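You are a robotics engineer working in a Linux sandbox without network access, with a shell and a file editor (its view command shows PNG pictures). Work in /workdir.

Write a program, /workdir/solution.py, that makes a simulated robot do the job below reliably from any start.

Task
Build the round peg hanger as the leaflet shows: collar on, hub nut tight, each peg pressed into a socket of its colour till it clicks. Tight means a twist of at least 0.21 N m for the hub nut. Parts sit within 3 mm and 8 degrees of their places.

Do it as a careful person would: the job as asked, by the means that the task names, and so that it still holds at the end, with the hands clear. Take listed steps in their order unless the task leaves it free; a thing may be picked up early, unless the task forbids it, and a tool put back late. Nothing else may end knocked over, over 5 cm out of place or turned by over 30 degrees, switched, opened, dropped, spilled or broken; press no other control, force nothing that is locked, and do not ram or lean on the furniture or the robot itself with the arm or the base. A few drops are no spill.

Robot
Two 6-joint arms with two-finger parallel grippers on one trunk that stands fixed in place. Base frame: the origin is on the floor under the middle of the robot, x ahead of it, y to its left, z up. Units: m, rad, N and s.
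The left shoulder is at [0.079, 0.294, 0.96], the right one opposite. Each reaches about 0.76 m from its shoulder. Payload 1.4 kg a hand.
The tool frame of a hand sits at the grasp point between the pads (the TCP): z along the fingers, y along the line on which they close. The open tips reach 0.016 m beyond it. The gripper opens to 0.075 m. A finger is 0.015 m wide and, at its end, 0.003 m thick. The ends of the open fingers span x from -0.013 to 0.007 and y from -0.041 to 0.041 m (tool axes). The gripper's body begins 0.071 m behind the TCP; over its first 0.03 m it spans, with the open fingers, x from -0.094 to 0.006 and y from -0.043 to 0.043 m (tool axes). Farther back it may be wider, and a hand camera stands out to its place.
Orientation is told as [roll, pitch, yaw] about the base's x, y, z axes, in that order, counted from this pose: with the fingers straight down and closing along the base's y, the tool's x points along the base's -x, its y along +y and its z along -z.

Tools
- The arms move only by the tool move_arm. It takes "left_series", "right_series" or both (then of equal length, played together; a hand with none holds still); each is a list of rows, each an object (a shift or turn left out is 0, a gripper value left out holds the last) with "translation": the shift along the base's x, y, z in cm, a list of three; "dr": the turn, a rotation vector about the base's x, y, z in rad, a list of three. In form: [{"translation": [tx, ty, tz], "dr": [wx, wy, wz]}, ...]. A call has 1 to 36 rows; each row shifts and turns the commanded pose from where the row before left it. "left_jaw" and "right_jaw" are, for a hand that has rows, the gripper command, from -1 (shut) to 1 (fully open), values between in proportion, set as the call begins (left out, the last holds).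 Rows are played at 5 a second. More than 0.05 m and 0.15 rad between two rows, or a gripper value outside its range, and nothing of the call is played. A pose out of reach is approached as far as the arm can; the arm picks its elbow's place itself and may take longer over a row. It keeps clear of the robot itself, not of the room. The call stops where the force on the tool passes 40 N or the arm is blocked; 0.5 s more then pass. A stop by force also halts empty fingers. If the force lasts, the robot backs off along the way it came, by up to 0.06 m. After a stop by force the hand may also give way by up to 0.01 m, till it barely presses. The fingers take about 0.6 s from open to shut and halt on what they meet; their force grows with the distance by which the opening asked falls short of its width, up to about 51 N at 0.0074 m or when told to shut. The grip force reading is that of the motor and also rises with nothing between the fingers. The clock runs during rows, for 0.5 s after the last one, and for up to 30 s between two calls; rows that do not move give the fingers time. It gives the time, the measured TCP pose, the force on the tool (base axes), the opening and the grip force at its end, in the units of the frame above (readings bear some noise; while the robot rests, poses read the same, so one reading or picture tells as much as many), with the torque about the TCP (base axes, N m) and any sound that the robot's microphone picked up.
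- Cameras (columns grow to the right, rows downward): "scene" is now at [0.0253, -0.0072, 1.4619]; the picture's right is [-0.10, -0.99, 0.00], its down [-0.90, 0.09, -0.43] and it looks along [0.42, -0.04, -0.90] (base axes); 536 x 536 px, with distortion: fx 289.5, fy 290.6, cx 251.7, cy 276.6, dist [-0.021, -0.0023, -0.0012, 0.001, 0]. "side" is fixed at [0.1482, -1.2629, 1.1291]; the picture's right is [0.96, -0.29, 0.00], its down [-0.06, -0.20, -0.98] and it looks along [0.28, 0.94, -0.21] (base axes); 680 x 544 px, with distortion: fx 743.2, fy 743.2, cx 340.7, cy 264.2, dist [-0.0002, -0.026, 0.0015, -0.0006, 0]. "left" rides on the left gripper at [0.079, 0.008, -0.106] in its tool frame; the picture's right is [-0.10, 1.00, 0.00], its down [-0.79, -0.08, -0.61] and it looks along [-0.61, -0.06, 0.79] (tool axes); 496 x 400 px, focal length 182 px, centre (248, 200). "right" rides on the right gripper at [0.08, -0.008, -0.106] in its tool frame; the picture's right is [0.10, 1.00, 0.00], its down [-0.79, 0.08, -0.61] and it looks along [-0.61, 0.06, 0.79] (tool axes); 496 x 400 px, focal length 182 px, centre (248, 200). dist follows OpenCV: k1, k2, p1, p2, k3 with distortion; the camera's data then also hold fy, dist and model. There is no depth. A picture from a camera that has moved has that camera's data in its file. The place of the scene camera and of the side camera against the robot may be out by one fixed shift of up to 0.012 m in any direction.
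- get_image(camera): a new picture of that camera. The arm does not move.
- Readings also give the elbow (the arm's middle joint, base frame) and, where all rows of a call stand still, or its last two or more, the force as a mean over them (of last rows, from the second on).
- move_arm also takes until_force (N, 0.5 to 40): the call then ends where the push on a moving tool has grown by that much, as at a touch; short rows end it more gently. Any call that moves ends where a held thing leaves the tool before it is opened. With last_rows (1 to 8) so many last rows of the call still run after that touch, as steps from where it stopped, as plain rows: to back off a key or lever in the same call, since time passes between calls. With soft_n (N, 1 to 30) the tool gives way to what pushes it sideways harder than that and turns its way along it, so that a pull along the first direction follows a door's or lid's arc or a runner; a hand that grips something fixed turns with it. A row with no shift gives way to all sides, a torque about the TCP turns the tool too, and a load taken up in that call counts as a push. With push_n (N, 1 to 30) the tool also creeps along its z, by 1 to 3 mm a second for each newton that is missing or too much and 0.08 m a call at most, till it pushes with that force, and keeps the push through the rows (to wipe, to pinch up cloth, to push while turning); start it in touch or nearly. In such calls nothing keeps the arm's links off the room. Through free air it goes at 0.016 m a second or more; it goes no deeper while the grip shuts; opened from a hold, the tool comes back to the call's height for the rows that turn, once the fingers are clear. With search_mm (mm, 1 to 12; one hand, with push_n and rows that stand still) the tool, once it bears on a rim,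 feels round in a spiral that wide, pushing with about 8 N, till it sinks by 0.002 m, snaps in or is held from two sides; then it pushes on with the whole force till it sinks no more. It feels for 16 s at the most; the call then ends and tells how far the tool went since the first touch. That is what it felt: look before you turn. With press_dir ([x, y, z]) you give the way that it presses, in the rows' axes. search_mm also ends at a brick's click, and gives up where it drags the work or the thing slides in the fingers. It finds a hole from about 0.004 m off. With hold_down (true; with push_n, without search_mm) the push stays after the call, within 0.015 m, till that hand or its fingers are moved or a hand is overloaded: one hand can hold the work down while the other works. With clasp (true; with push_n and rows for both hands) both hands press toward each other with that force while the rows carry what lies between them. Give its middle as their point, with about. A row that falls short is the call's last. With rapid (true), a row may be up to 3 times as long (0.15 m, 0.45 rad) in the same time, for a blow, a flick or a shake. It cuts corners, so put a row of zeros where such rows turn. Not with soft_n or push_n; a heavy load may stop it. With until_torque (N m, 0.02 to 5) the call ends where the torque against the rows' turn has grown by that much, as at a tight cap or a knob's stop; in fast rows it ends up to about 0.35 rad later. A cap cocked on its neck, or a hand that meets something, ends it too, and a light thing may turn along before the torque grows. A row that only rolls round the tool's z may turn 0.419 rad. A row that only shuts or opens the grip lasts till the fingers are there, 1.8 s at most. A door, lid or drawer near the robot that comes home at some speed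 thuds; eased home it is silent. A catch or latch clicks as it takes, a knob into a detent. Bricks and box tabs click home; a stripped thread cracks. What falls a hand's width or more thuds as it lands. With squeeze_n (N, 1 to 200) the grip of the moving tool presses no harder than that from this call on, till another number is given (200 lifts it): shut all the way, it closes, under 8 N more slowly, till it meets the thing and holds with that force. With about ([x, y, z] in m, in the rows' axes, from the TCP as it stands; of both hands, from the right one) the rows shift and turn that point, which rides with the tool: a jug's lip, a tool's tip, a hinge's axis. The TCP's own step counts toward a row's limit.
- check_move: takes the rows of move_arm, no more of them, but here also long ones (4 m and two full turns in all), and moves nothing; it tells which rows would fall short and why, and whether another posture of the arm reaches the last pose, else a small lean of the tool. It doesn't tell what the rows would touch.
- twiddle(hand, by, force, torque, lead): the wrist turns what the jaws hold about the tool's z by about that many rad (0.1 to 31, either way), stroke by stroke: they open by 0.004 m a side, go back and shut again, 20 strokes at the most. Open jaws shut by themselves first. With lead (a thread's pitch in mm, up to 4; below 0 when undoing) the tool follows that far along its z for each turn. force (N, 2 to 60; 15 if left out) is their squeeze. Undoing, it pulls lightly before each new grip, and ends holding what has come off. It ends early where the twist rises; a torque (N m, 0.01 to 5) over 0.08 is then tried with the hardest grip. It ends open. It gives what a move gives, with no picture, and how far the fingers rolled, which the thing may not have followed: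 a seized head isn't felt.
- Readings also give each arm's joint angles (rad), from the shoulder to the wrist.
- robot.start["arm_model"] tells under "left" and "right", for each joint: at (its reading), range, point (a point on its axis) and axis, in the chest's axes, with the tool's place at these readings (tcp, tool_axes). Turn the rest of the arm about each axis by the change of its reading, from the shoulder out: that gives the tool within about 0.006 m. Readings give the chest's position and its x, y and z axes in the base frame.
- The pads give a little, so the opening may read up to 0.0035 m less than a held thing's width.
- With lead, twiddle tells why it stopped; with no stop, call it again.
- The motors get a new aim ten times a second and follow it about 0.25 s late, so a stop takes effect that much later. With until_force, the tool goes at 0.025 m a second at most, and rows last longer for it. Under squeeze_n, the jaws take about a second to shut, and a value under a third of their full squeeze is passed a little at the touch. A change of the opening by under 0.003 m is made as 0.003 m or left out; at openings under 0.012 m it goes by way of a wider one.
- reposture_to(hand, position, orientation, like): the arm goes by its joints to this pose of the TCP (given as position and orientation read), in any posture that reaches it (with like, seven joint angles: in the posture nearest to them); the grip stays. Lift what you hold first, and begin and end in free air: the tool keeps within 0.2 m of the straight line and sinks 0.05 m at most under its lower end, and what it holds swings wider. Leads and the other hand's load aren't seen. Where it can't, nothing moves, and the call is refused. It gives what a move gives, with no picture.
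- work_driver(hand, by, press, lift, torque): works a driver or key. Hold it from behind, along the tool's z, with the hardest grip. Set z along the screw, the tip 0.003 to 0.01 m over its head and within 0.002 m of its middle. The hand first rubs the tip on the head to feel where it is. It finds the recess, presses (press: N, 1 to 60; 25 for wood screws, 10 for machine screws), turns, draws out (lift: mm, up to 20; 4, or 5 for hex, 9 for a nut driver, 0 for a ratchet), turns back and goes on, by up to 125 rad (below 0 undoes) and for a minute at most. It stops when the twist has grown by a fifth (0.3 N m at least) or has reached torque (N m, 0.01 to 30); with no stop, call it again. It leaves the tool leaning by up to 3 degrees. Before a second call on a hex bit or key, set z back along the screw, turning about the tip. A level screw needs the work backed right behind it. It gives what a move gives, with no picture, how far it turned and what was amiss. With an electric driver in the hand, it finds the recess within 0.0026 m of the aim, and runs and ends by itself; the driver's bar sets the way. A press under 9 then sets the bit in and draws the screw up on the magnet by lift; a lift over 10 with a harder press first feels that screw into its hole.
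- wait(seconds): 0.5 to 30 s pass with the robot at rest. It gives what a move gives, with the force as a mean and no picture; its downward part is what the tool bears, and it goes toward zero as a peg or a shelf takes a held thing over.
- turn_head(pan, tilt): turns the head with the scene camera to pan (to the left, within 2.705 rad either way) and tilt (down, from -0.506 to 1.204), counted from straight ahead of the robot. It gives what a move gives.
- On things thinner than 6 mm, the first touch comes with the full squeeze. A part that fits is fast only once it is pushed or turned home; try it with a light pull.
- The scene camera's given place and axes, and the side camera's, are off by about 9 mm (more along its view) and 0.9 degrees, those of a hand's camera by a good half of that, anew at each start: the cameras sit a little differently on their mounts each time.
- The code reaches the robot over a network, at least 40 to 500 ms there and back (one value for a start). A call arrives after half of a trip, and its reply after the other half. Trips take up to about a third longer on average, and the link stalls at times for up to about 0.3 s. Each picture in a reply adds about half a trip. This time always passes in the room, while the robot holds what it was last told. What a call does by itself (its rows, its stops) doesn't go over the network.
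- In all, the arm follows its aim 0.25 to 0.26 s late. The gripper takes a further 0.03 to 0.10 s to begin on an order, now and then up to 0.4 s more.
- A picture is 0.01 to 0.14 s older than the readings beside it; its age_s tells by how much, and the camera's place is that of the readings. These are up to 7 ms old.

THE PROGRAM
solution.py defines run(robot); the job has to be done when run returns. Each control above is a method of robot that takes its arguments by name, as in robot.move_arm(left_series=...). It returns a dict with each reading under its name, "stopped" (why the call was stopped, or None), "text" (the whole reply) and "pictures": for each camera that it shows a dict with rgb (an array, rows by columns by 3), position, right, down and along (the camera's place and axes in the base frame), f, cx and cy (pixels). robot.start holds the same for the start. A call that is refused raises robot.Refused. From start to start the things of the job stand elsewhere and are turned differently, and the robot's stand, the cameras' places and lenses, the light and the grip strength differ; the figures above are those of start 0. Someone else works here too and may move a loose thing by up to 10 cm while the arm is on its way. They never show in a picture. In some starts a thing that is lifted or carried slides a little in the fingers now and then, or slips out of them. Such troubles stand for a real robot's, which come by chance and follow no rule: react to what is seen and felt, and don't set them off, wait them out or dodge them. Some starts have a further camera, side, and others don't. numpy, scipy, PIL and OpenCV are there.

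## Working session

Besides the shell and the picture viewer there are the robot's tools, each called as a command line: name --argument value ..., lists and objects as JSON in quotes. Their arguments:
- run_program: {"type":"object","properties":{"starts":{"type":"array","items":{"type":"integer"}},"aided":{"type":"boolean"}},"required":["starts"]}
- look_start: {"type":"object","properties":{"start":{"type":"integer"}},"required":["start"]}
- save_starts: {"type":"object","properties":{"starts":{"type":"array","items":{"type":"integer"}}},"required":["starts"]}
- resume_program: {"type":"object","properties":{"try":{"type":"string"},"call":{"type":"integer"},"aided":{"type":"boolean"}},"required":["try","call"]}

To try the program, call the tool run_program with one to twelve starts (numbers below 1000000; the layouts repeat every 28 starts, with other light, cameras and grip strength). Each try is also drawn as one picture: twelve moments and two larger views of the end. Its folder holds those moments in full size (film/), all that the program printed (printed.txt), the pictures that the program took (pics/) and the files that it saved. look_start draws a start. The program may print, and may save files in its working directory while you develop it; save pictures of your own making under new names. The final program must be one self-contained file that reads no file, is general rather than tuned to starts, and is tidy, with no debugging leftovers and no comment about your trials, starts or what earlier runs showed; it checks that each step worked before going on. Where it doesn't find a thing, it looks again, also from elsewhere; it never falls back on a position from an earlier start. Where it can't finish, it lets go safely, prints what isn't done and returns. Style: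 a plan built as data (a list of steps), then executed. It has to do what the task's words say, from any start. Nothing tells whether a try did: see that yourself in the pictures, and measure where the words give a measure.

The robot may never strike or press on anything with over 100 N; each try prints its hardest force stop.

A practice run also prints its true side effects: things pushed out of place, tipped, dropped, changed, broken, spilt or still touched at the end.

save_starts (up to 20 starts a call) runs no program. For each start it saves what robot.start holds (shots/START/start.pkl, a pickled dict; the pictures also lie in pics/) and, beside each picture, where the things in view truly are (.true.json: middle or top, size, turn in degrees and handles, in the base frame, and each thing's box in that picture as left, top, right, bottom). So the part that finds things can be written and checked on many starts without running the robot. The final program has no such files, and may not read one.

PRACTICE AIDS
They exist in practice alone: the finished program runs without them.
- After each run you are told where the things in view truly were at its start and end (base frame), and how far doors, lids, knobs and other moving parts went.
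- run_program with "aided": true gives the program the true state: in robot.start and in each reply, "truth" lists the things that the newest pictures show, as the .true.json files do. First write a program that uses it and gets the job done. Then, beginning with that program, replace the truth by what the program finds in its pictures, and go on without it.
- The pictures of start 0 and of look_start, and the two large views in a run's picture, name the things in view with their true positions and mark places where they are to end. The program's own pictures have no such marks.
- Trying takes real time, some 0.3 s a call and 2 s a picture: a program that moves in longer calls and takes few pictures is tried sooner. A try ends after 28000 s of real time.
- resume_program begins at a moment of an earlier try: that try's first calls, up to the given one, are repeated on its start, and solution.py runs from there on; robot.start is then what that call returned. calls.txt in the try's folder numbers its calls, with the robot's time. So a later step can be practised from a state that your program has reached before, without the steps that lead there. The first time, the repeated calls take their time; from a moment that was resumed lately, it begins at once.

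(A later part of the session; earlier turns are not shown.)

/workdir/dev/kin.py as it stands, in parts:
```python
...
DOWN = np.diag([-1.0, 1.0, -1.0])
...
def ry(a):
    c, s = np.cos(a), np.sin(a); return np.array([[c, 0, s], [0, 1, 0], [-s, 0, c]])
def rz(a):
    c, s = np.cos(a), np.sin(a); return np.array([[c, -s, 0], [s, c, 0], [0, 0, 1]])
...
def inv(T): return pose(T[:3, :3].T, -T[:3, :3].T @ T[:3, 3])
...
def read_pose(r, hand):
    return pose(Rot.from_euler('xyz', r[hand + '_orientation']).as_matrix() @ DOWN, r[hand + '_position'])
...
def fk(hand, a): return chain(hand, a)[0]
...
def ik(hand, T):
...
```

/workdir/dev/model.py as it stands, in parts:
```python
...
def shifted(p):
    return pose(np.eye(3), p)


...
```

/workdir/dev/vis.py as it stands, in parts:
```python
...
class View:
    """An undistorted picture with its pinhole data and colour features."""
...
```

View /workdir/v/a.png

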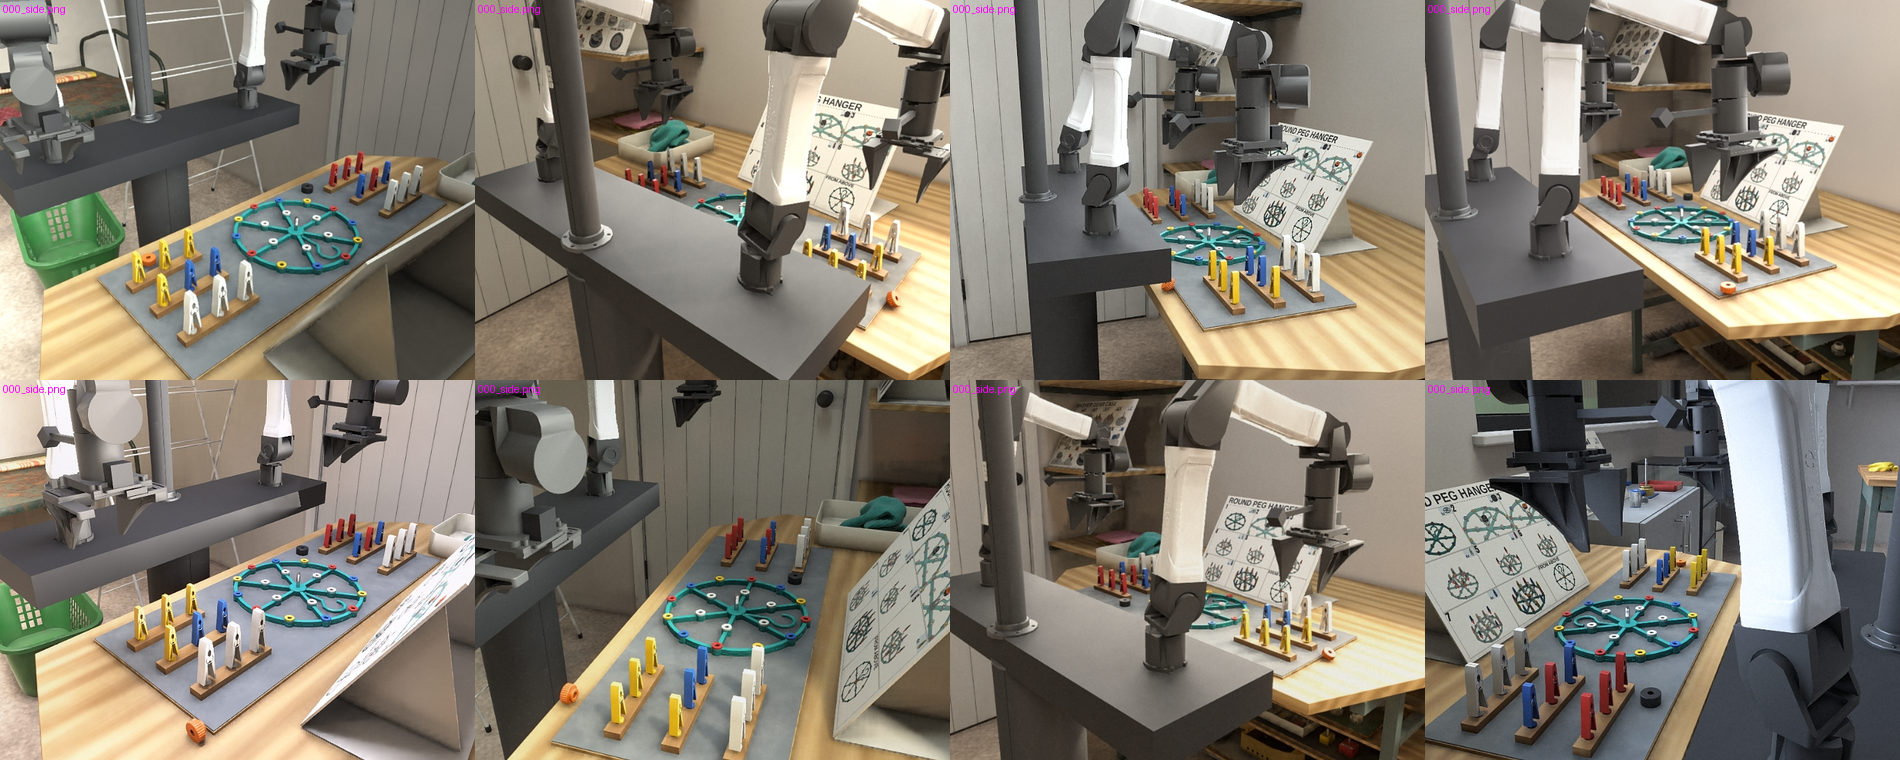

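```bash
cd /workdir && cat dev/kin.py dev/vis.py dev/model.py > /tmp/t.py && cat >> /tmp/t.py <<'E'
import pickle,json
np.set_printoptions(precision=1,suppress=True,linewidth=200)
C=json.load(open('dev/centres.json'))
for run,s in (('008_start3',3),('009_start1',1),('010_start11',11),('011_start16',16)):
    L=pickle.load(open(f'runs/{run}/log.pkl','rb')); st=pickle.load(open(f'shots/{s}/start.pkl','rb'))
    W=shifted([C[str(s)][0]-.005,C[str(s)][1],.748]); print(run)
    for e in L:
        tag,h,pic,T,H=e[:5]
        if isinstance(T,list): T=T[0]
        nom=inv(View(st['pictures'][h]).told)@read_pose(st,h); q=ik(h,View(pic).told@nom); E=W@inv(T)@H
        B=rz(q[0])@ry(q[1]+q[2]-np.pi); M=B.T@E[:3,:3]@DOWN
        a=np.array([np.arctan2(M[0,2],M[2,2]),np.arcsin(-M[1,2]),np.arctan2(M[1,0],M[1,1])]); q2=np.r_[q[:3],a]
        print('%-8s'%tag,h[0],q*57.3,'d',(E[:3,3]-fk(h,q2)[:3,3])*1000,'dq',(a-q[3:])*1000)
E
python3 /tmp/t.py
```

```text
008_start3
hover    r [ 18.3  -1.8 135.3  28.6  -6.3 -17.5] d [ 5.1 -0.7 -0.3] dq [23.9 -1.   8.6]
at       r [ 18.7   4.8 144.2  10.5  -5.9 -18.4] d [ 4.7  0.7 -0.4] dq [23.7 -6.4  8.9]
gripped  r [ 18.8   4.8 144.2  10.6  -6.4 -18.3] d [ 4.6  0.5 -0.6] dq [23.7 -4.4  7.9]
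over     r [ 27.2  33.2  95.7  32.   -9.4 -26.7] d [ 5.  -0.3 -1.1] dq [28.6 -4.2  8.4]
close    r [ 27.4  33.5  97.5  29.   -9.9 -27.5] d [ 5.5 -0.7 -1.7] dq [30.4 -3.8  7.7]
down     r [ 27.5  34.8  97.7  27.8  -9.8 -27.4] d [ 5.3 -0.7 -0.7] dq [28.6 -4.3  6.6]
pressed  r [ 27.4  36.   98.7  27.1  -9.5 -27.5] d [5.9 0.1 3.6] dq [  5.9 -10.2   7.3]
after    r [ 27.4  30.5  92.2  38.5  -9.7 -27.5] d [22.2  6.4 -0.4] dq [63.   5.2 25. ]
hover    r [ 14.7   8.  126.1  23.   -5.4 -15.4] d [ 4.   0.9 -0.4] dq [23.2 -3.1 11.1]
at       r [ 13.8  18.3 124.8  16.1  -4.  -13. ] d [ 4.8 -0.2 -0.4] dq [23.6 -3.3  7.1]
gripped  r [ 13.8  18.3 124.8  16.3  -4.1 -13. ] d [ 4.6 -0.2 -0.6] dq [23.6 -2.8  7. ]
over     r [ 29.4  46.7  70.9  43.4  -9.  -27.8] d [ 4.1 -0.7 -1.5] dq [28.2 -6.3  8.1]
close    r [ 29.   49.5  68.1  44.5  -7.2 -26.1] d [ 2.9  1.6 -2.1] dq [29.3 -5.8 12. ]
down     r [ 29.3  49.2  70.2  42.1  -8.7 -26.6] d [ 4.5 -0.7 -1.6] dq [30.2 -6.   8. ]
pressed  r [ 29.3  50.4  71.3  41.3  -8.4 -26.9] d [ 4.3 -0.8  4.8] dq [  7.5 -12.6   7.6]
after    r [ 29.3  46.9  63.1  51.9  -8.6 -26.8] d [ 3.3 -0.9 -2.4] dq [28.1 -7.6  8.4]
hover    r [  5.7  -5.1 141.7  22.3  -1.4  -5.8] d [ 5.7 -0.1 -0.5] dq [22.1  2.1 13.2]
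at       r [  5.6   3.1 148.    7.4  -1.9  -6.3] d [ 4.2  0.9 -0.5] dq [21.6 -3.2 10.3]
gripped  r [  5.7   3.9 147.3   7.6  -2.5  -6.5] d [ 3.9  0.8 -0.5] dq [20.1 -2.3 10. ]
over     r [ 50.   14.5 124.7  27.1 -15.9 -49.9] d [ 4.3  2.5 -1.2] dq [32.1 -6.5  9.4]
close    r [ 50.9  15.2 126.4  23.3 -16.2 -50.6] d [ 5.7  1.5 -1.9] dq [35.5 -5.3  6.3]
down     r [ 51.6  17.4 125.1  24.1 -17.2 -51.9] d [ 4.2  2.6 -1. ] dq [32.5 -6.  10.3]
pressed  r [ 51.9  17.5 125.2  24.3 -16.8 -51.9] d [ 5.7  1.8 -0.2] dq [ 26.8 -13.4   7.4]
after    r [ 51.7  10.2 117.1  35.2 -17.4 -51.7] d [ 4.1  1.9 -1.8] dq [34.1 -6.5  8.8]
009_start1
hover    l [-41.9  22.7 117.2  28.9   9.7  41.3] d [14.8  1.2 -4.3] dq [ 68.5  -0.1 -50. ]
at       l [-43.8  25.3 121.8  19.1  11.   45.4] d [15.3  2.  -3.9] dq [ 70.4   1.4 -52. ]
over     l [-52.6  58.1  50.8  53.7   1.4   3.6] d [17.8  3.4 -8.9] dq [ 74.3  -2.2 -50.5]
close    l [-52.4  57.3  53.1  51.2   2.8   4. ] d [16.5  2.4 -9.8] dq [ 75.8  -2.6 -54.4]
down     l [-53.5  57.5  55.5  48.5   4.1   4.8] d [17.9  3.5 -9. ] dq [ 75.1  -4.7 -51.8]
after    l [-53.3  64.1  19.1  78.2   4.4   4.5] d [ 10.2   5.8 -10.3] dq [ 76.6  -9.8 -44. ]
hover    r [ 4.3 37.5 93.7 33.8 -1.2 -4.3] d [-4.5 -7.4  0.7] dq [-15.7  17.6 -68.4]
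at       r [ 5.4 43.  95.  28.6 -2.2 -1.1] d [-4.8 -7.2  0.5] dq [-17.4  17.  -70.5]
over     r [ 32.3  29.3 104.5  32.1  -1.1   3.5] d [-2.3 -6.7  0.3] dq [-12.2  12.6 -69.1]
close    r [ 32.   29.7 105.6  29.2  -1.    2.8] d [-3.6 -5.2  0.3] dq [-12.3  13.5 -63.1]
down     r [ 31.8  30.6 107.5  25.6  -1.3   2.8] d [-4.  -5.7  0.9] dq [-12.6  13.9 -65. ]
stroke   r [ 32.8  34.1 100.8  40.8 -17.  -66. ] d [-3.9 -7.3  1. ] dq [-22.9  18.8 -67.4]
010_start11
hover    l [-17.4  39.8  91.3  28.    6.6  16.4] d [ 0.7 12.5  0.1] dq [ -2.8 -49.4 -15. ]
at       l [-19.   44.7  92.3  22.8   9.8  18.8] d [ 0.9 12.8 -0.4] dq [ -3.8 -49.9 -15. ]
over     l [-36.7  52.3  65.1  41.2   3.3   2.6] d [ 5.6 11.2 -2.3] dq [  5.3 -41.3 -16.3]
close    l [-36.2  51.1  68.4  36.6   2.4   3. ] d [ 4.4  9.4 -2.5] dq [  5.8 -43.2 -22. ]
down     l [-36.1  55.2  67.6  34.9   3.1   3. ] d [ 4.2 10.  -2.6] dq [  4.9 -43.4 -21.4]
hover    r [ 18.7  13.  132.8  13.7  -7.  -17.8] d [ 3.4 -7.6 -0.5] dq [18.1 44.3  3.1]
at       r [ 20.5  19.9 135.8   2.8 -10.  -19.4] d [ 12.3 -11.4   2. ] dq [40.4 63.5  1.4]
over     r [37.7 50.7 68.1 36.6 -4.2 -2.7] d [  8.8 -11.3  -2.8] dq [27.7 36.5  1.6]
close    r [36.2 50.5 70.8 33.6 -1.8 -1.7] d [ 7.  -9.2 -3.6] dq [28.3 39.7  6.8]
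down     r [35.9 50.7 73.3 30.1 -2.2 -1.9] d [ 5.3 -8.9 -2.2] dq [26.2 43.3 21.5]
stroke   r [ 39.5  59.3  55.6  53.  -25.  -65.9] d [ 6.9 -9.9 -2.4] dq [24.3 47.8 16.4]
back     r [32.7 62.3 49.5 57.5 19.6 61.8] d [ 5.9 -9.6 -2.7] dq [26.1 42.3 17.5]
stroke   r [ 39.3  59.4  56.6  51.4 -24.5 -66.4] d [  6.4 -10.9  -2.9] dq [25.1 47.  14.3]
back     r [32.9 61.9 51.3 55.7 19.5 62.1] d [  4.6 -10.2  -2.8] dq [26.5 43.2 17.6]
stroke   r [ 39.4  60.1  56.   51.6 -24.4 -66.5] d [  4.5 -10.8  -2.9] dq [25.3 47.2 15.8]
back     r [32.7 63.4 49.1 56.5 19.4 62.1] d [  2.9 -10.1  -2.6] dq [26.9 42.9 17.2]
stroke   r [ 39.3  60.8  56.3  50.5 -24.5 -66.4] d [  4.3 -11.2  -2.9] dq [25.5 47.3 14.3]
back     r [32.7 63.5 50.4 54.9 19.5 62.3] d [  2.3 -10.6  -2.9] dq [26.2 42.8 17. ]
stroke   r [ 39.3  61.   55.7  50.8 -25.  -66.9] d [  3.6 -11.2  -3.1] dq [26.  46.7 14.1]
back     r [32.7 63.3 50.6 54.8 19.7 62.3] d [  1.6 -10.2  -2.8] dq [26.3 42.6 16.8]
stroke   r [ 39.2  61.7  56.4  49.2 -24.9 -66.8] d [  2.5 -11.9  -3. ] dq [25.7 46.3 13.8]
back     r [32.6 64.8 49.6 54.8 19.7 62.5] d [  0.6 -10.9  -2.6] dq [26.3 43.1 16.8]
stroke   r [ 39.5  62.1  55.7  49.7 -24.  -66. ] d [ -0.2 -12.5  -2.8] dq [23.  48.6 32.7]
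back     r [32.5 65.7 48.4 55.  19.5 61.3] d [11.6 -6.9 -4. ] dq [ 29.3  48.5 -62.8]
stroke   r [ 39.6  57.7  64.2  44.5 -25.2 -62.8] d [10.8  3.5 -2.6] dq [ 52.   13.  -57.4]
back     r [32.  59.6 60.5 47.1 21.7 66.9] d [-6.7 -8.6 -4.5] dq [ -77.   -20.5 -251.4]
011_start16
hover    l [-39.2  23.3 118.4  21.   13.6  37.3] d [-14.5  -2.2   0.3] dq [-49.6  43.3   6.8]
at       l [-37.3  30.3 118.2  16.8  10.6  35. ] d [-15.2  -3.    0.5] dq [-50.   43.7   2.9]
over     l [-48.8  51.4  66.8  41.8  -3.1  -2.5] d [-13.9  -4.8  -1.4] dq [-34.3  49.9   6.4]
close    l [-48.8  51.9  67.4  40.6  -3.7  -1.7] d [-14.4  -5.3  -1.8] dq [-32.4  47.4   4.9]
down     l [-48.7  54.6  71.   33.3  -3.9  -2.1] d [-15.2  -5.9  -1. ] dq [-34.3  48.2   0.8]
hover    r [  6.8   8.  139.2  18.2  -1.8  -6.6] d [4.9 5.1 1.3] dq [ 30.8 -28.1  26. ]
at       r [  6.   14.3 143.1   6.4  -0.1  -7.1] d [5.3 6.2 0.5] dq [ 30.8 -29.4  30.4]
over     r [ 30.   27.4 107.5  28.3   2.3  -1. ] d [5.2 5.5 1.1] dq [ 37.  -37.1  26.8]
close    r [ 30.9  27.5 109.3  25.2   2.3  -2. ] d [5.1 5.4 0.4] dq [ 38.2 -36.2  29.2]
down     r [ 30.6  28.9 110.7  22.2   2.5  -1.5] d [4.4 6.2 2.1] dq [ 36.7 -35.4  31.8]
back     r [ 29.9  32.7 103.7  38.4  17.9  76. ] d [2.5 7.5 0.7] dq [ 23.3 -53.1  29.5]
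back     r [ 29.9  29.8 109.   27.   11.2  27.3] d [ 4.4  6.4 -0.1] dq [ 36.4 -42.2  33.6]
back     r [ 29.9  32.6 103.1  39.6  18.2  76.1] d [2.3 7.2 0.6] dq [ 23.2 -52.9  29.2]
back     r [ 29.5  33.  103.1  40.2  18.9  76.9] d [2.6 8.3 0.6] dq [ 23.4 -53.1  29.4]
back     r [ 30.   29.8 109.5  26.7  11.1  27.3] d [4.9 7.5 0.2] dq [ 35.8 -42.8  31.6]
back     r [ 30.3  31.8 104.8  38.8  17.8  76. ] d [2.6 9.2 0.6] dq [ 23.1 -53.1  28.5]
back     r [ 29.8  31.9 105.2  38.5  18.4  76.5] d [2.7 9.8 0.3] dq [ 23.  -53.3  28.4]
back     r [ 30.   29.1 110.6  26.4  11.1  27.3] d [4.7 8.  0.2] dq [ 35.7 -42.6  31.9]
back     r [ 29.9  31.7 105.4  38.1  18.   76.3] d [3.  9.2 0.1] dq [ 23.1 -53.8  27.8]
back     r [ 29.4  31.8 105.5  38.7  18.5  76.6] d [ 2.7 10.   0.6] dq [ 23.1 -52.6  28.7]
back     r [ 29.5  31.9 105.6  38.5  18.7  76.6] d [ 3.  11.1  0.3] dq [ 23.8 -52.   27.4]
back     r [ 29.4  31.7 106.4  38.1  18.6  76.8] d [ 2.4 11.6  0.6] dq [ 23.  -53.3  28.5]
back     r [ 30.   28.7 112.1  24.2  10.8  27.7] d [ 4.  12.8  0.7] dq [ 35.6 -44.   34.4]
back     r [ 29.5  31.4 107.1  36.6  18.3  76.6] d [ 2.7 12.4  0.6] dq [ 22.7 -52.7  28.2]
back     r [ 29.3  31.3 107.2  37.3  18.6  77.3] d [ 2.6 13.   0.7] dq [ 22.8 -52.8  28.7]
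back     r [ 29.5  31.6 107.1  37.6  18.7  77.5] d [ 2.3 13.4  0.5] dq [ 21.8 -53.3  28.5]
back     r [ 29.4  31.3 108.   36.6  18.6  77.5] d [ 2.7 14.3  0.5] dq [ 22.5 -52.8  28.8]
back     r [ 29.7  28.7 112.5  24.5  10.7  28.4] d [ 3.6 13.9  0.8] dq [ 34.8 -44.1  35.3]
tight    r [ 30.   28.3 113.8  21.6   7.2  16.4] d [ 4.  13.6  0.8] dq [ 33.7 -41.   33.8]
tight    r [ 30.1  28.4 114.2  20.7   3.6   3.6] d [ 5.7 14.1  2.6] dq [ 35.1 -36.9  34.5]
tight    r [ 30.2  28.1 114.7  20.2   0.1  -8.8] d [ 2.5 10.2  2.2] dq [ 28.2 -36.8  31.9]
tight    r [ 30.4  28.5 114.   21.6  -3.4 -21.3] d [3.1 7.8 2.3] dq [ 27.9 -30.2  34.2]
```

```bash
cd /workdir && wc runs/009_start1/check.txt && head -c 3500 runs/009_start1/check.txt; grep -n "check_move" -B6 -A10 runs/009_start1/solution.py | tail -50
```

```text
  24 1259 5966 runs/009_start1/check.txt
(-0.45, 0, 0.76, "right hand would fall short: row 27, 28, 29, 30, 31, 32, 33, 34, 35 (row 27: the arm would meet the robot's body; short by 0.012 m and 0.0 rad; no clear posture reaches the last pose from here)")
(-0.45, 20, 0.76, "right hand would fall short: row 24, 25, 26, 27, 28, 29, 30, 31, 32, 33, 34, 35 (row 24: the arm would meet the robot's body; short by 0.009 m and 0.0 rad; no clear posture reaches the last pose from here)")
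(-0.45, 20, 0.8, "right hand would fall short: row 25, 26, 27, 28, 29, 30, 31, 32, 33, 34, 35 (row 25: the arm would meet the robot's body; short by 0.013 m and 0.0 rad; no clear posture reaches the last pose from here)")
(-0.45, 45, 0.8, "right hand would fall short: row 21, 22, 23, 24, 25, 26, 27, 28, 29, 30, 31, 32, 33, 34, 35 (row 21: the arm would meet the robot's body; short by 0.006 m and 0.0 rad; no clear posture reaches the last pose from here)")
(-0.45, 20, 0.9, 'every row is in reach')
(-0.3, 0, 0.76, "right hand would fall short: row 23, 24, 25, 26, 27, 28, 29, 30, 31, 32, 33, 34, 35 (row 23: the arm would meet the robot's body; short by 0.008 m and 0.0 rad; no clear posture reaches the last pose from here)")
(-0.3, 20, 0.76, "right hand would fall short: row 13, 14, 15, 16, 17, 18, 19, 20, 21, 22, 23, 24, 25, 26, 27, 28, 29, 30, 31, 32, 33, 34, 35 (row 13: the arm would meet the robot's body; short by 0.004 m and 0.0 rad; no clear posture reaches the last pose from here)")
(-0.3, 20, 0.8, "right hand would fall short: row 20, 21, 22, 23, 24, 25, 26, 27, 28, 29, 30, 31, 32, 33, 34, 35 (row 20: the arm would meet the robot's body; short by 0.012 m and 0.0 rad; no clear posture reaches the last pose from here)")
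(-0.3, 45, 0.8, "right hand would fall short: row 11, 12, 13, 14, 15, 16, 17, 18, 19, 20, 21, 22, 23, 24, 25, 26, 27, 28, 29, 30, 31, 32, 33, 34, 35 (row 11: the arm would meet the robot's body; short by 0.004 m and 0.0 rad; no clear posture reaches the last pose from here)")
(-0.3, 20, 0.9, "right hand would fall short: row 18, 19, 20, 21, 22, 23, 24, 25, 26, 27, 28, 29, 30, 31, 32, 33, 34, 35 (row 18: the arm would meet the robot's body; short by 0.009 m and 0.0 rad; no clear posture reaches the last pose from here)")
(-0.15, 0, 0.76, "right hand would fall short: row 27, 28, 29, 30, 31, 32, 33, 34, 35 (row 27: the arm would meet the robot's body; short by 0.011 m and 0.0 rad; no clear posture reaches the last pose from here)")
(-0.15, 20, 0.76, "right hand would fall short: row 14, 15, 16, 17, 18, 19, 20, 21, 22, 23, 24, 25, 26, 27, 28, 29, 30, 31, 32, 33, 34, 35 (row 14: the arm would meet the robot's body; short by 0.012 m and 0.0 rad; no clear posture reaches the last pose from here)")
(-0.15, 20, 0.8, "right hand would fall short: row 25, 26, 27, 28, 29, 30, 31, 32, 33, 34, 35 (row 25: the arm would meet the robot's body; short by 0.013 m and 0.0 rad; no clear posture reaches the last pose from here)")
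(-0.15, 45, 0.8, "right hand would fall short: row 11, 12, 13, 14, 15, 16, 17, 18, 19, 20, 21, 22, 23, 24, 25, 26, 27, 28, 29, 30, 31, 32, 33, 34, 35 (row 11: the arm would meet the robot's body; short by 0.005 m and 0.0 rad; no clear posture reaches the last pose from here)")
(-0.15, 20, 0.9, 'every row is in reach')
(0, 0, 0.76, "right hand would fall short: row 27, 28, 29, 30, 31, 32, 33, 34, 35 (row 27: the arm would meet the robot's body; short by 0.012 m and 0.0 rad; no clear posture reaches the last pose from here)")
(0, 20, 0.76, "right hand would fall short: row 14, 15, 16543-    try:
544-        a=arms['right']; out=[]
545-        for y in (-0.45,-0.3,-0.15,0,0.1):
546-          for tilt,z in ((0,.76),(20,.76),(20,.80),(45,.80),(20,.9)):
547-            A=fk('right',a.aim); B=tool([0.42,y,z],0,np.radians(tilt))
548-            rows=[{'translation':list(100*(B[:3,3]-A[:3,3])),'dr':list(rotvec(B[:3,:3]@A[:3,:3].T))}]+[{'translation':[-1,0,0]}]*34
549:            r=robot.check_move(right_series=rows); out.append((y,tilt,z,r['text']))
550-        open('check.txt','w').write('\n'.join(map(str,out)))
551-        a=arms['left']; held,_=ring(w,a,'collar',np.radians(15),HUB_Z)
552-        a.play([a.aim]*3,opening=0.045); a.travel([shifted([0,0,0.10])@a.tool()]); w.extra.append((COLLAR,np.array([0,0,HUB_Z]))); look(w,a,tag='after')
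553-        a.travel([tool([0.25,0.36,0.95])])
554-        a=arms['right']; held,yaw=ring(w,a,'nut',np.radians(15),HUB_Z+0.016)
555-        tip=held[1][:3,3]; c=w.W[:3,3]; first=True
556-        for n in range(14):
557-            z=apply(a.tool(),tip)[2]
558-            at=lambda y,dz=0: pose(rz(yaw+y),[c[0],c[1],z+dz])@inv(held[1])
559-            ys=np.linspace(0 if first else 1.2,-1.2,10 if first else 19)[1:]
```

```bash
cd /workdir && grep -h "reply" runs/*/printed.txt | cut -c1-420 | sort | uniq -c | sort -rn | head -20; cat runs/008_start3/printed.txt | cut -c1-200 | head -70
```

```text
      3    reply stopped in row 6 (right hand): the torque grew by the amount asked; the commanded pose is now the measured one {'stopped in row 6 (right hand)': 'the torque grew by the amount asked; the commanded pose is now the measured one'}
      2    reply stopped in row 14 (right hand): the torque grew by the amount asked; the commanded pose is now the measured one {'stopped in row 14 (right hand)': 'the torque grew by the amount asked; the commanded pose is now the measured one'}
      2    reply None {'heard': 'snap'}
      1    reply stopped in row 4 (right hand): the held thing left the tool; the commanded pose is now the measured one {'stopped in row 4 (right hand)': 'the held thing left the tool; the commanded pose is now the measured one'}
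      1    reply stopped in row 25 (right hand): the torque grew by the amount asked; the commanded pose is now the measured one {'stopped in row 25 (right hand)': 'the torque grew by the amount asked; the commanded pose is now the measured one'}
      1    reply stopped in row 1 (right hand): the held thing left the tool; the commanded pose is now the measured one {'stopped in row 1 (right hand)': 'the held thing left the tool; the commanded pose is now the measured one'}
      1    reply None {'right hand out of reach, approached as far as the arm can': "row 1 (row 1: the arm would meet the robot's body; short by 0.014 m and 0.052 rad)"}
      1    reply None {'right hand out of reach, approached as far as the arm can': "row 1 (row 1: the arm would meet the robot's body; short by 0.003 m and 0.017 rad)"}
0.39 0.0
mount left 0.896551724137931
mount right 0.9333333333333333
 look hover 0.71 moved [ 3.4 -1.9  2.1] bend [ -9.   18.2 -16.3  21.1   1.6  17.2]
     settle [ 0.9  1.1 -0.2] [ 1.  0.  2. -9.  3. -3.] [  5.  12.  13. -19.  -2. -10.]
     settle [1.6 0.1 1.1] [ 0. -2. -3.  0. -3. -1.] [ 4. 10.  7. -6.  6. -8.]
     settle [1.  1.  1.5] [ 1. -4. -3.  3.  3.  1.] [  5.   8.   8. -10.  -3.  -6.]
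     settle [-0.1 -0.1  1.7] [ 3. -5. -5. 12. -5.  2.] [ 7.  7.  6. -6.  3. -5.]
 look at 0.8 moved [-0.   0.5  0.4] bend [ -3.4  17.4 -17.6  23.5  -5.3  12.2]
     settle [ 0.5 -1.2  1.6] [-5. -3. -5. 10.  1.  8.] [ 5.  8.  4. -5.  2. -4.]
     settle [-0.3  0.3  1.5] [-1. -5. -3. 10.  4.  5.] [  9.   6.   6.  -6. -12.  -7.]
width 0.0139 59.0
 look gripped 0.8 moved [-0.2  0.2 -0.3] bend [ -3.9  17.9 -16.7  22.1  -3.1  11.6]
   held 0.59 64 [ 0.1  0.2  0.2 17.5 17.5 33.2]
lift 0.008 [0.7 0.2 7.7] [-0.9  2.   5.3]
lift 0.02 [ 0.4  0.3 20. ] [0.3 2.5 5.4]
 look over 0.87 moved [-0.2 -1.2  1.7] bend [ -6.1  16.3 -22.   33.3  -2.3  14.3]
   held 0.9 60 [ 0.5  0.9  0.5 -1.2 10.7 14.7]
     settle [2.4 2.  2.2] [ 1. -0. -8.  1. -0. -2.] [ 5. 11.  2. -4. -7. -9.]
     settle [ 2.  -0.8  3.2] [  1.   0. -14.  15.  -9.  -1.] [  5. -15.  -4.   2.   1.  -8.]
     settle [1.1 1.1 1.1] [ 0.  2. -9.  6.  2.  1.] [  4. -13. -19.  11.  -3.  -6.]
     settle [-3.3 -1.8 -1. ] [-0.  0.  2. 10.  0.  1.] [  4. -15.  -8.  -6.   8.  -6.]
     settle [-1.  -1.8 -1.6] [-2.  1.  5. -2. -2.  2.] [  3. -14.  -5.   6.   5.  -5.]
 look close 0.88 moved [ 0.1 -0.5 -0.7] bend [ -7.5  18.2 -22.3  33.3  -1.5  14.9]
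   held 0.88 56 [  0.7   0.1  -1.1   8.  -14.8   2.2]
     settle [-0.6  0.7  0. ] [  0.  12. -22.  24.   4.   1.] [  2. -13.  -6.   5.  -5.  -3.]
     settle [-0.1  0.6 -1.5] [ 2.  8. -8.  5. -0.  0.] [  4.  19. -18.  10.   7.  -3.]
     settle [-0.4  0.7  0.5] [ 4.  1. -4.  5. -5.  1.] [  6.  12. -14.   9.   6.  -3.]
     settle [ 0.2 -0.8  0.2] [ 1.  2. -4.  5. -6.  1.] [  3.  13. -14.   9.   9.  -2.]
     settle [-0.4  0.4  0.2] [ 2.  1. -2.  3. -2.  2.] [  4.  12. -12.   8.  -6.  -1.]
down 0.01 [-0.8 -0.7  0.4] [ 3.2  2.4 -2.7]
down 0.006 [-0.3 -0.4 -2. ] [ 3.6  2.8 -3.3]
down 0.002 [ 0.6 -0.  -3. ] [ 3.4  2.7 -4.8]
down -0.002 [ 1.   0.3 -3.8] [ 3.1  2.3 -6.3]
 look down 0.87 moved [0.3 0.2 1.2] bend [ -7.3  15.6 -23.1  34.8  -2.1  13.6]
   held 0.83 52 [ 0.5 -0.1 -0.3 -0.8 -1.5 22.9]
press 5 [ 1.   0.3 -3. ] [0.4, 0.1, 5.9]
press 10 [ 0.6  0.3 -5.1] [0.4, -0.4, 9.0]
press 15 [-0.5 -0.2 -7.5] [-2.3, 0.0, 13.3]
   reply None {'heard': 'snap'}
press 20 [ -2.3  -0.3 -13. ] [-0.3, 0.8, 17.1]
press 25 [ -5.3  -2.2 -15.7] [0.1, 0.6, 21.7]
 look pressed 0.86 moved [6.  2.4 5.3] bend [ -6.2  10.2 -34.1  28.7  -8.2  13.4]
   held 0.79 47 [ 0.9  0.  -0.4 -2.9 -6.1 27.1]
 look after 0.28 moved [ 3.7  2.  -6.8] bend [ -10.3   85.1 -133.9  110.2    7.9   35.1]
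 look hover 0.83 moved [-14.7  -1.2  -5.3] bend [ -0.3  15.2 -16.2  24.3  -3.   11.4]
     settle [-0.2  1.7  0.3] [  7.   3.  -8.  10.  -7. -10.] [ -1.  14. -18.   0.   4.   3.]
     settle [-1.4 -0.5  0.5] [  8.  -1.  -3.  12. -21. -10.] [  0.  10. -13.   1.   3.   3.]
     settle [-2.   0.4 -0.1] [  2.  -2.   1.   7.  -1. -12.] [ 6.  9. -9.  6. -6.  2.]
     settle [-0.6 -1.   0.2] [  2.  -2.   2.   2. -12. -12.] [ 6.  9. -8.  9.  1.  1.]
     settle [-0.4 -0.5  0.3] [  2.  -3.   3.  -1.  -9. -13.] [ 6.  8. -7. 10. -9.  1.]
 look at 0.82 moved [ 0.8 -1.   0.6] bend [ -4.2  15.4 -19.8  27.7  -1.9  11.1]
     settle [-0.9  0.3 -0. ] [  5.  -3.   5.  -2. -10. -12.] [ 5.  8. -9. 12. -9.  1.]
width 0.0125 58.8
 look gripped 0.82 moved [-0.1  0.1 -0.2] bend [ -4.   15.5 -19.   26.8  -1.5  10.8]
   held 0.58 59 [ 0.6  0.4 -0.2 -3.8  5.1 28.3]
lift 0.008 [ 0.2 -0.2  6.7] [0.9 1.5 4.9]
lift 0.02 [ 0.1  0.7 20.3] [0.9 1.4 4.5]
 look over 0.9 moved [-0.1 -1.6  0.5] bend [ -5.5  15.9 -22.1  33.5  -4.6  13.4]
   held 0.83 59 [  0.9   0.3   0.3   0.  -26.4 -25.1]
     settle [1.9 1.5 4.3] [ 1. -7. -3.  0. -0. -1.] [ -3.  15. -16.  10.   7.   6.]
     settle [-2.7 -0.9  1.9] [ 2. -7.  5.  8. -2. -1.] [ -2. -20.  -8.   0.   7.   6.]
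     settle [-1.4 -1.9  1.1] [  2.  -5.   3.   6. -10.  -5.] [ -2. -17. -10.  13.   1.   2.]
     settle [-1.9 -1.1 -0.1] [ 3. -2.  4.  5. -8. -6.] [ -1. -15. -10.  15.  -9.   1.]
     settle [-0.2 -0.1  0. ] [ 3. -1.  2. -0. -8. -6.] [ -1. -13. -12.  12.  -9.   1.]
 look close 0.88 moved [-1.5  2.1 -0.4] bend [ -0.   17.2 -22.9  35.   -5.8  12. ]
   held 0.73 51 [-0.1  0.8 -0.4 16.7 10.7  1.5]
     settle [ 1.7 -3.   1.1] [  4.  -7.   9.  -6. -27.  -7.] [ -2. -15.  -9.  10.  -8.   2.]
     settle [0.4 0.3 0.4] [  5.  -6.   9.  -9. -11.  -7.] [ -1. -14.  -9.   7.  -8.   2.]
down 0.01 [-0.4  1.2  0.9] [-14.3  -7.6  -1.4]
```

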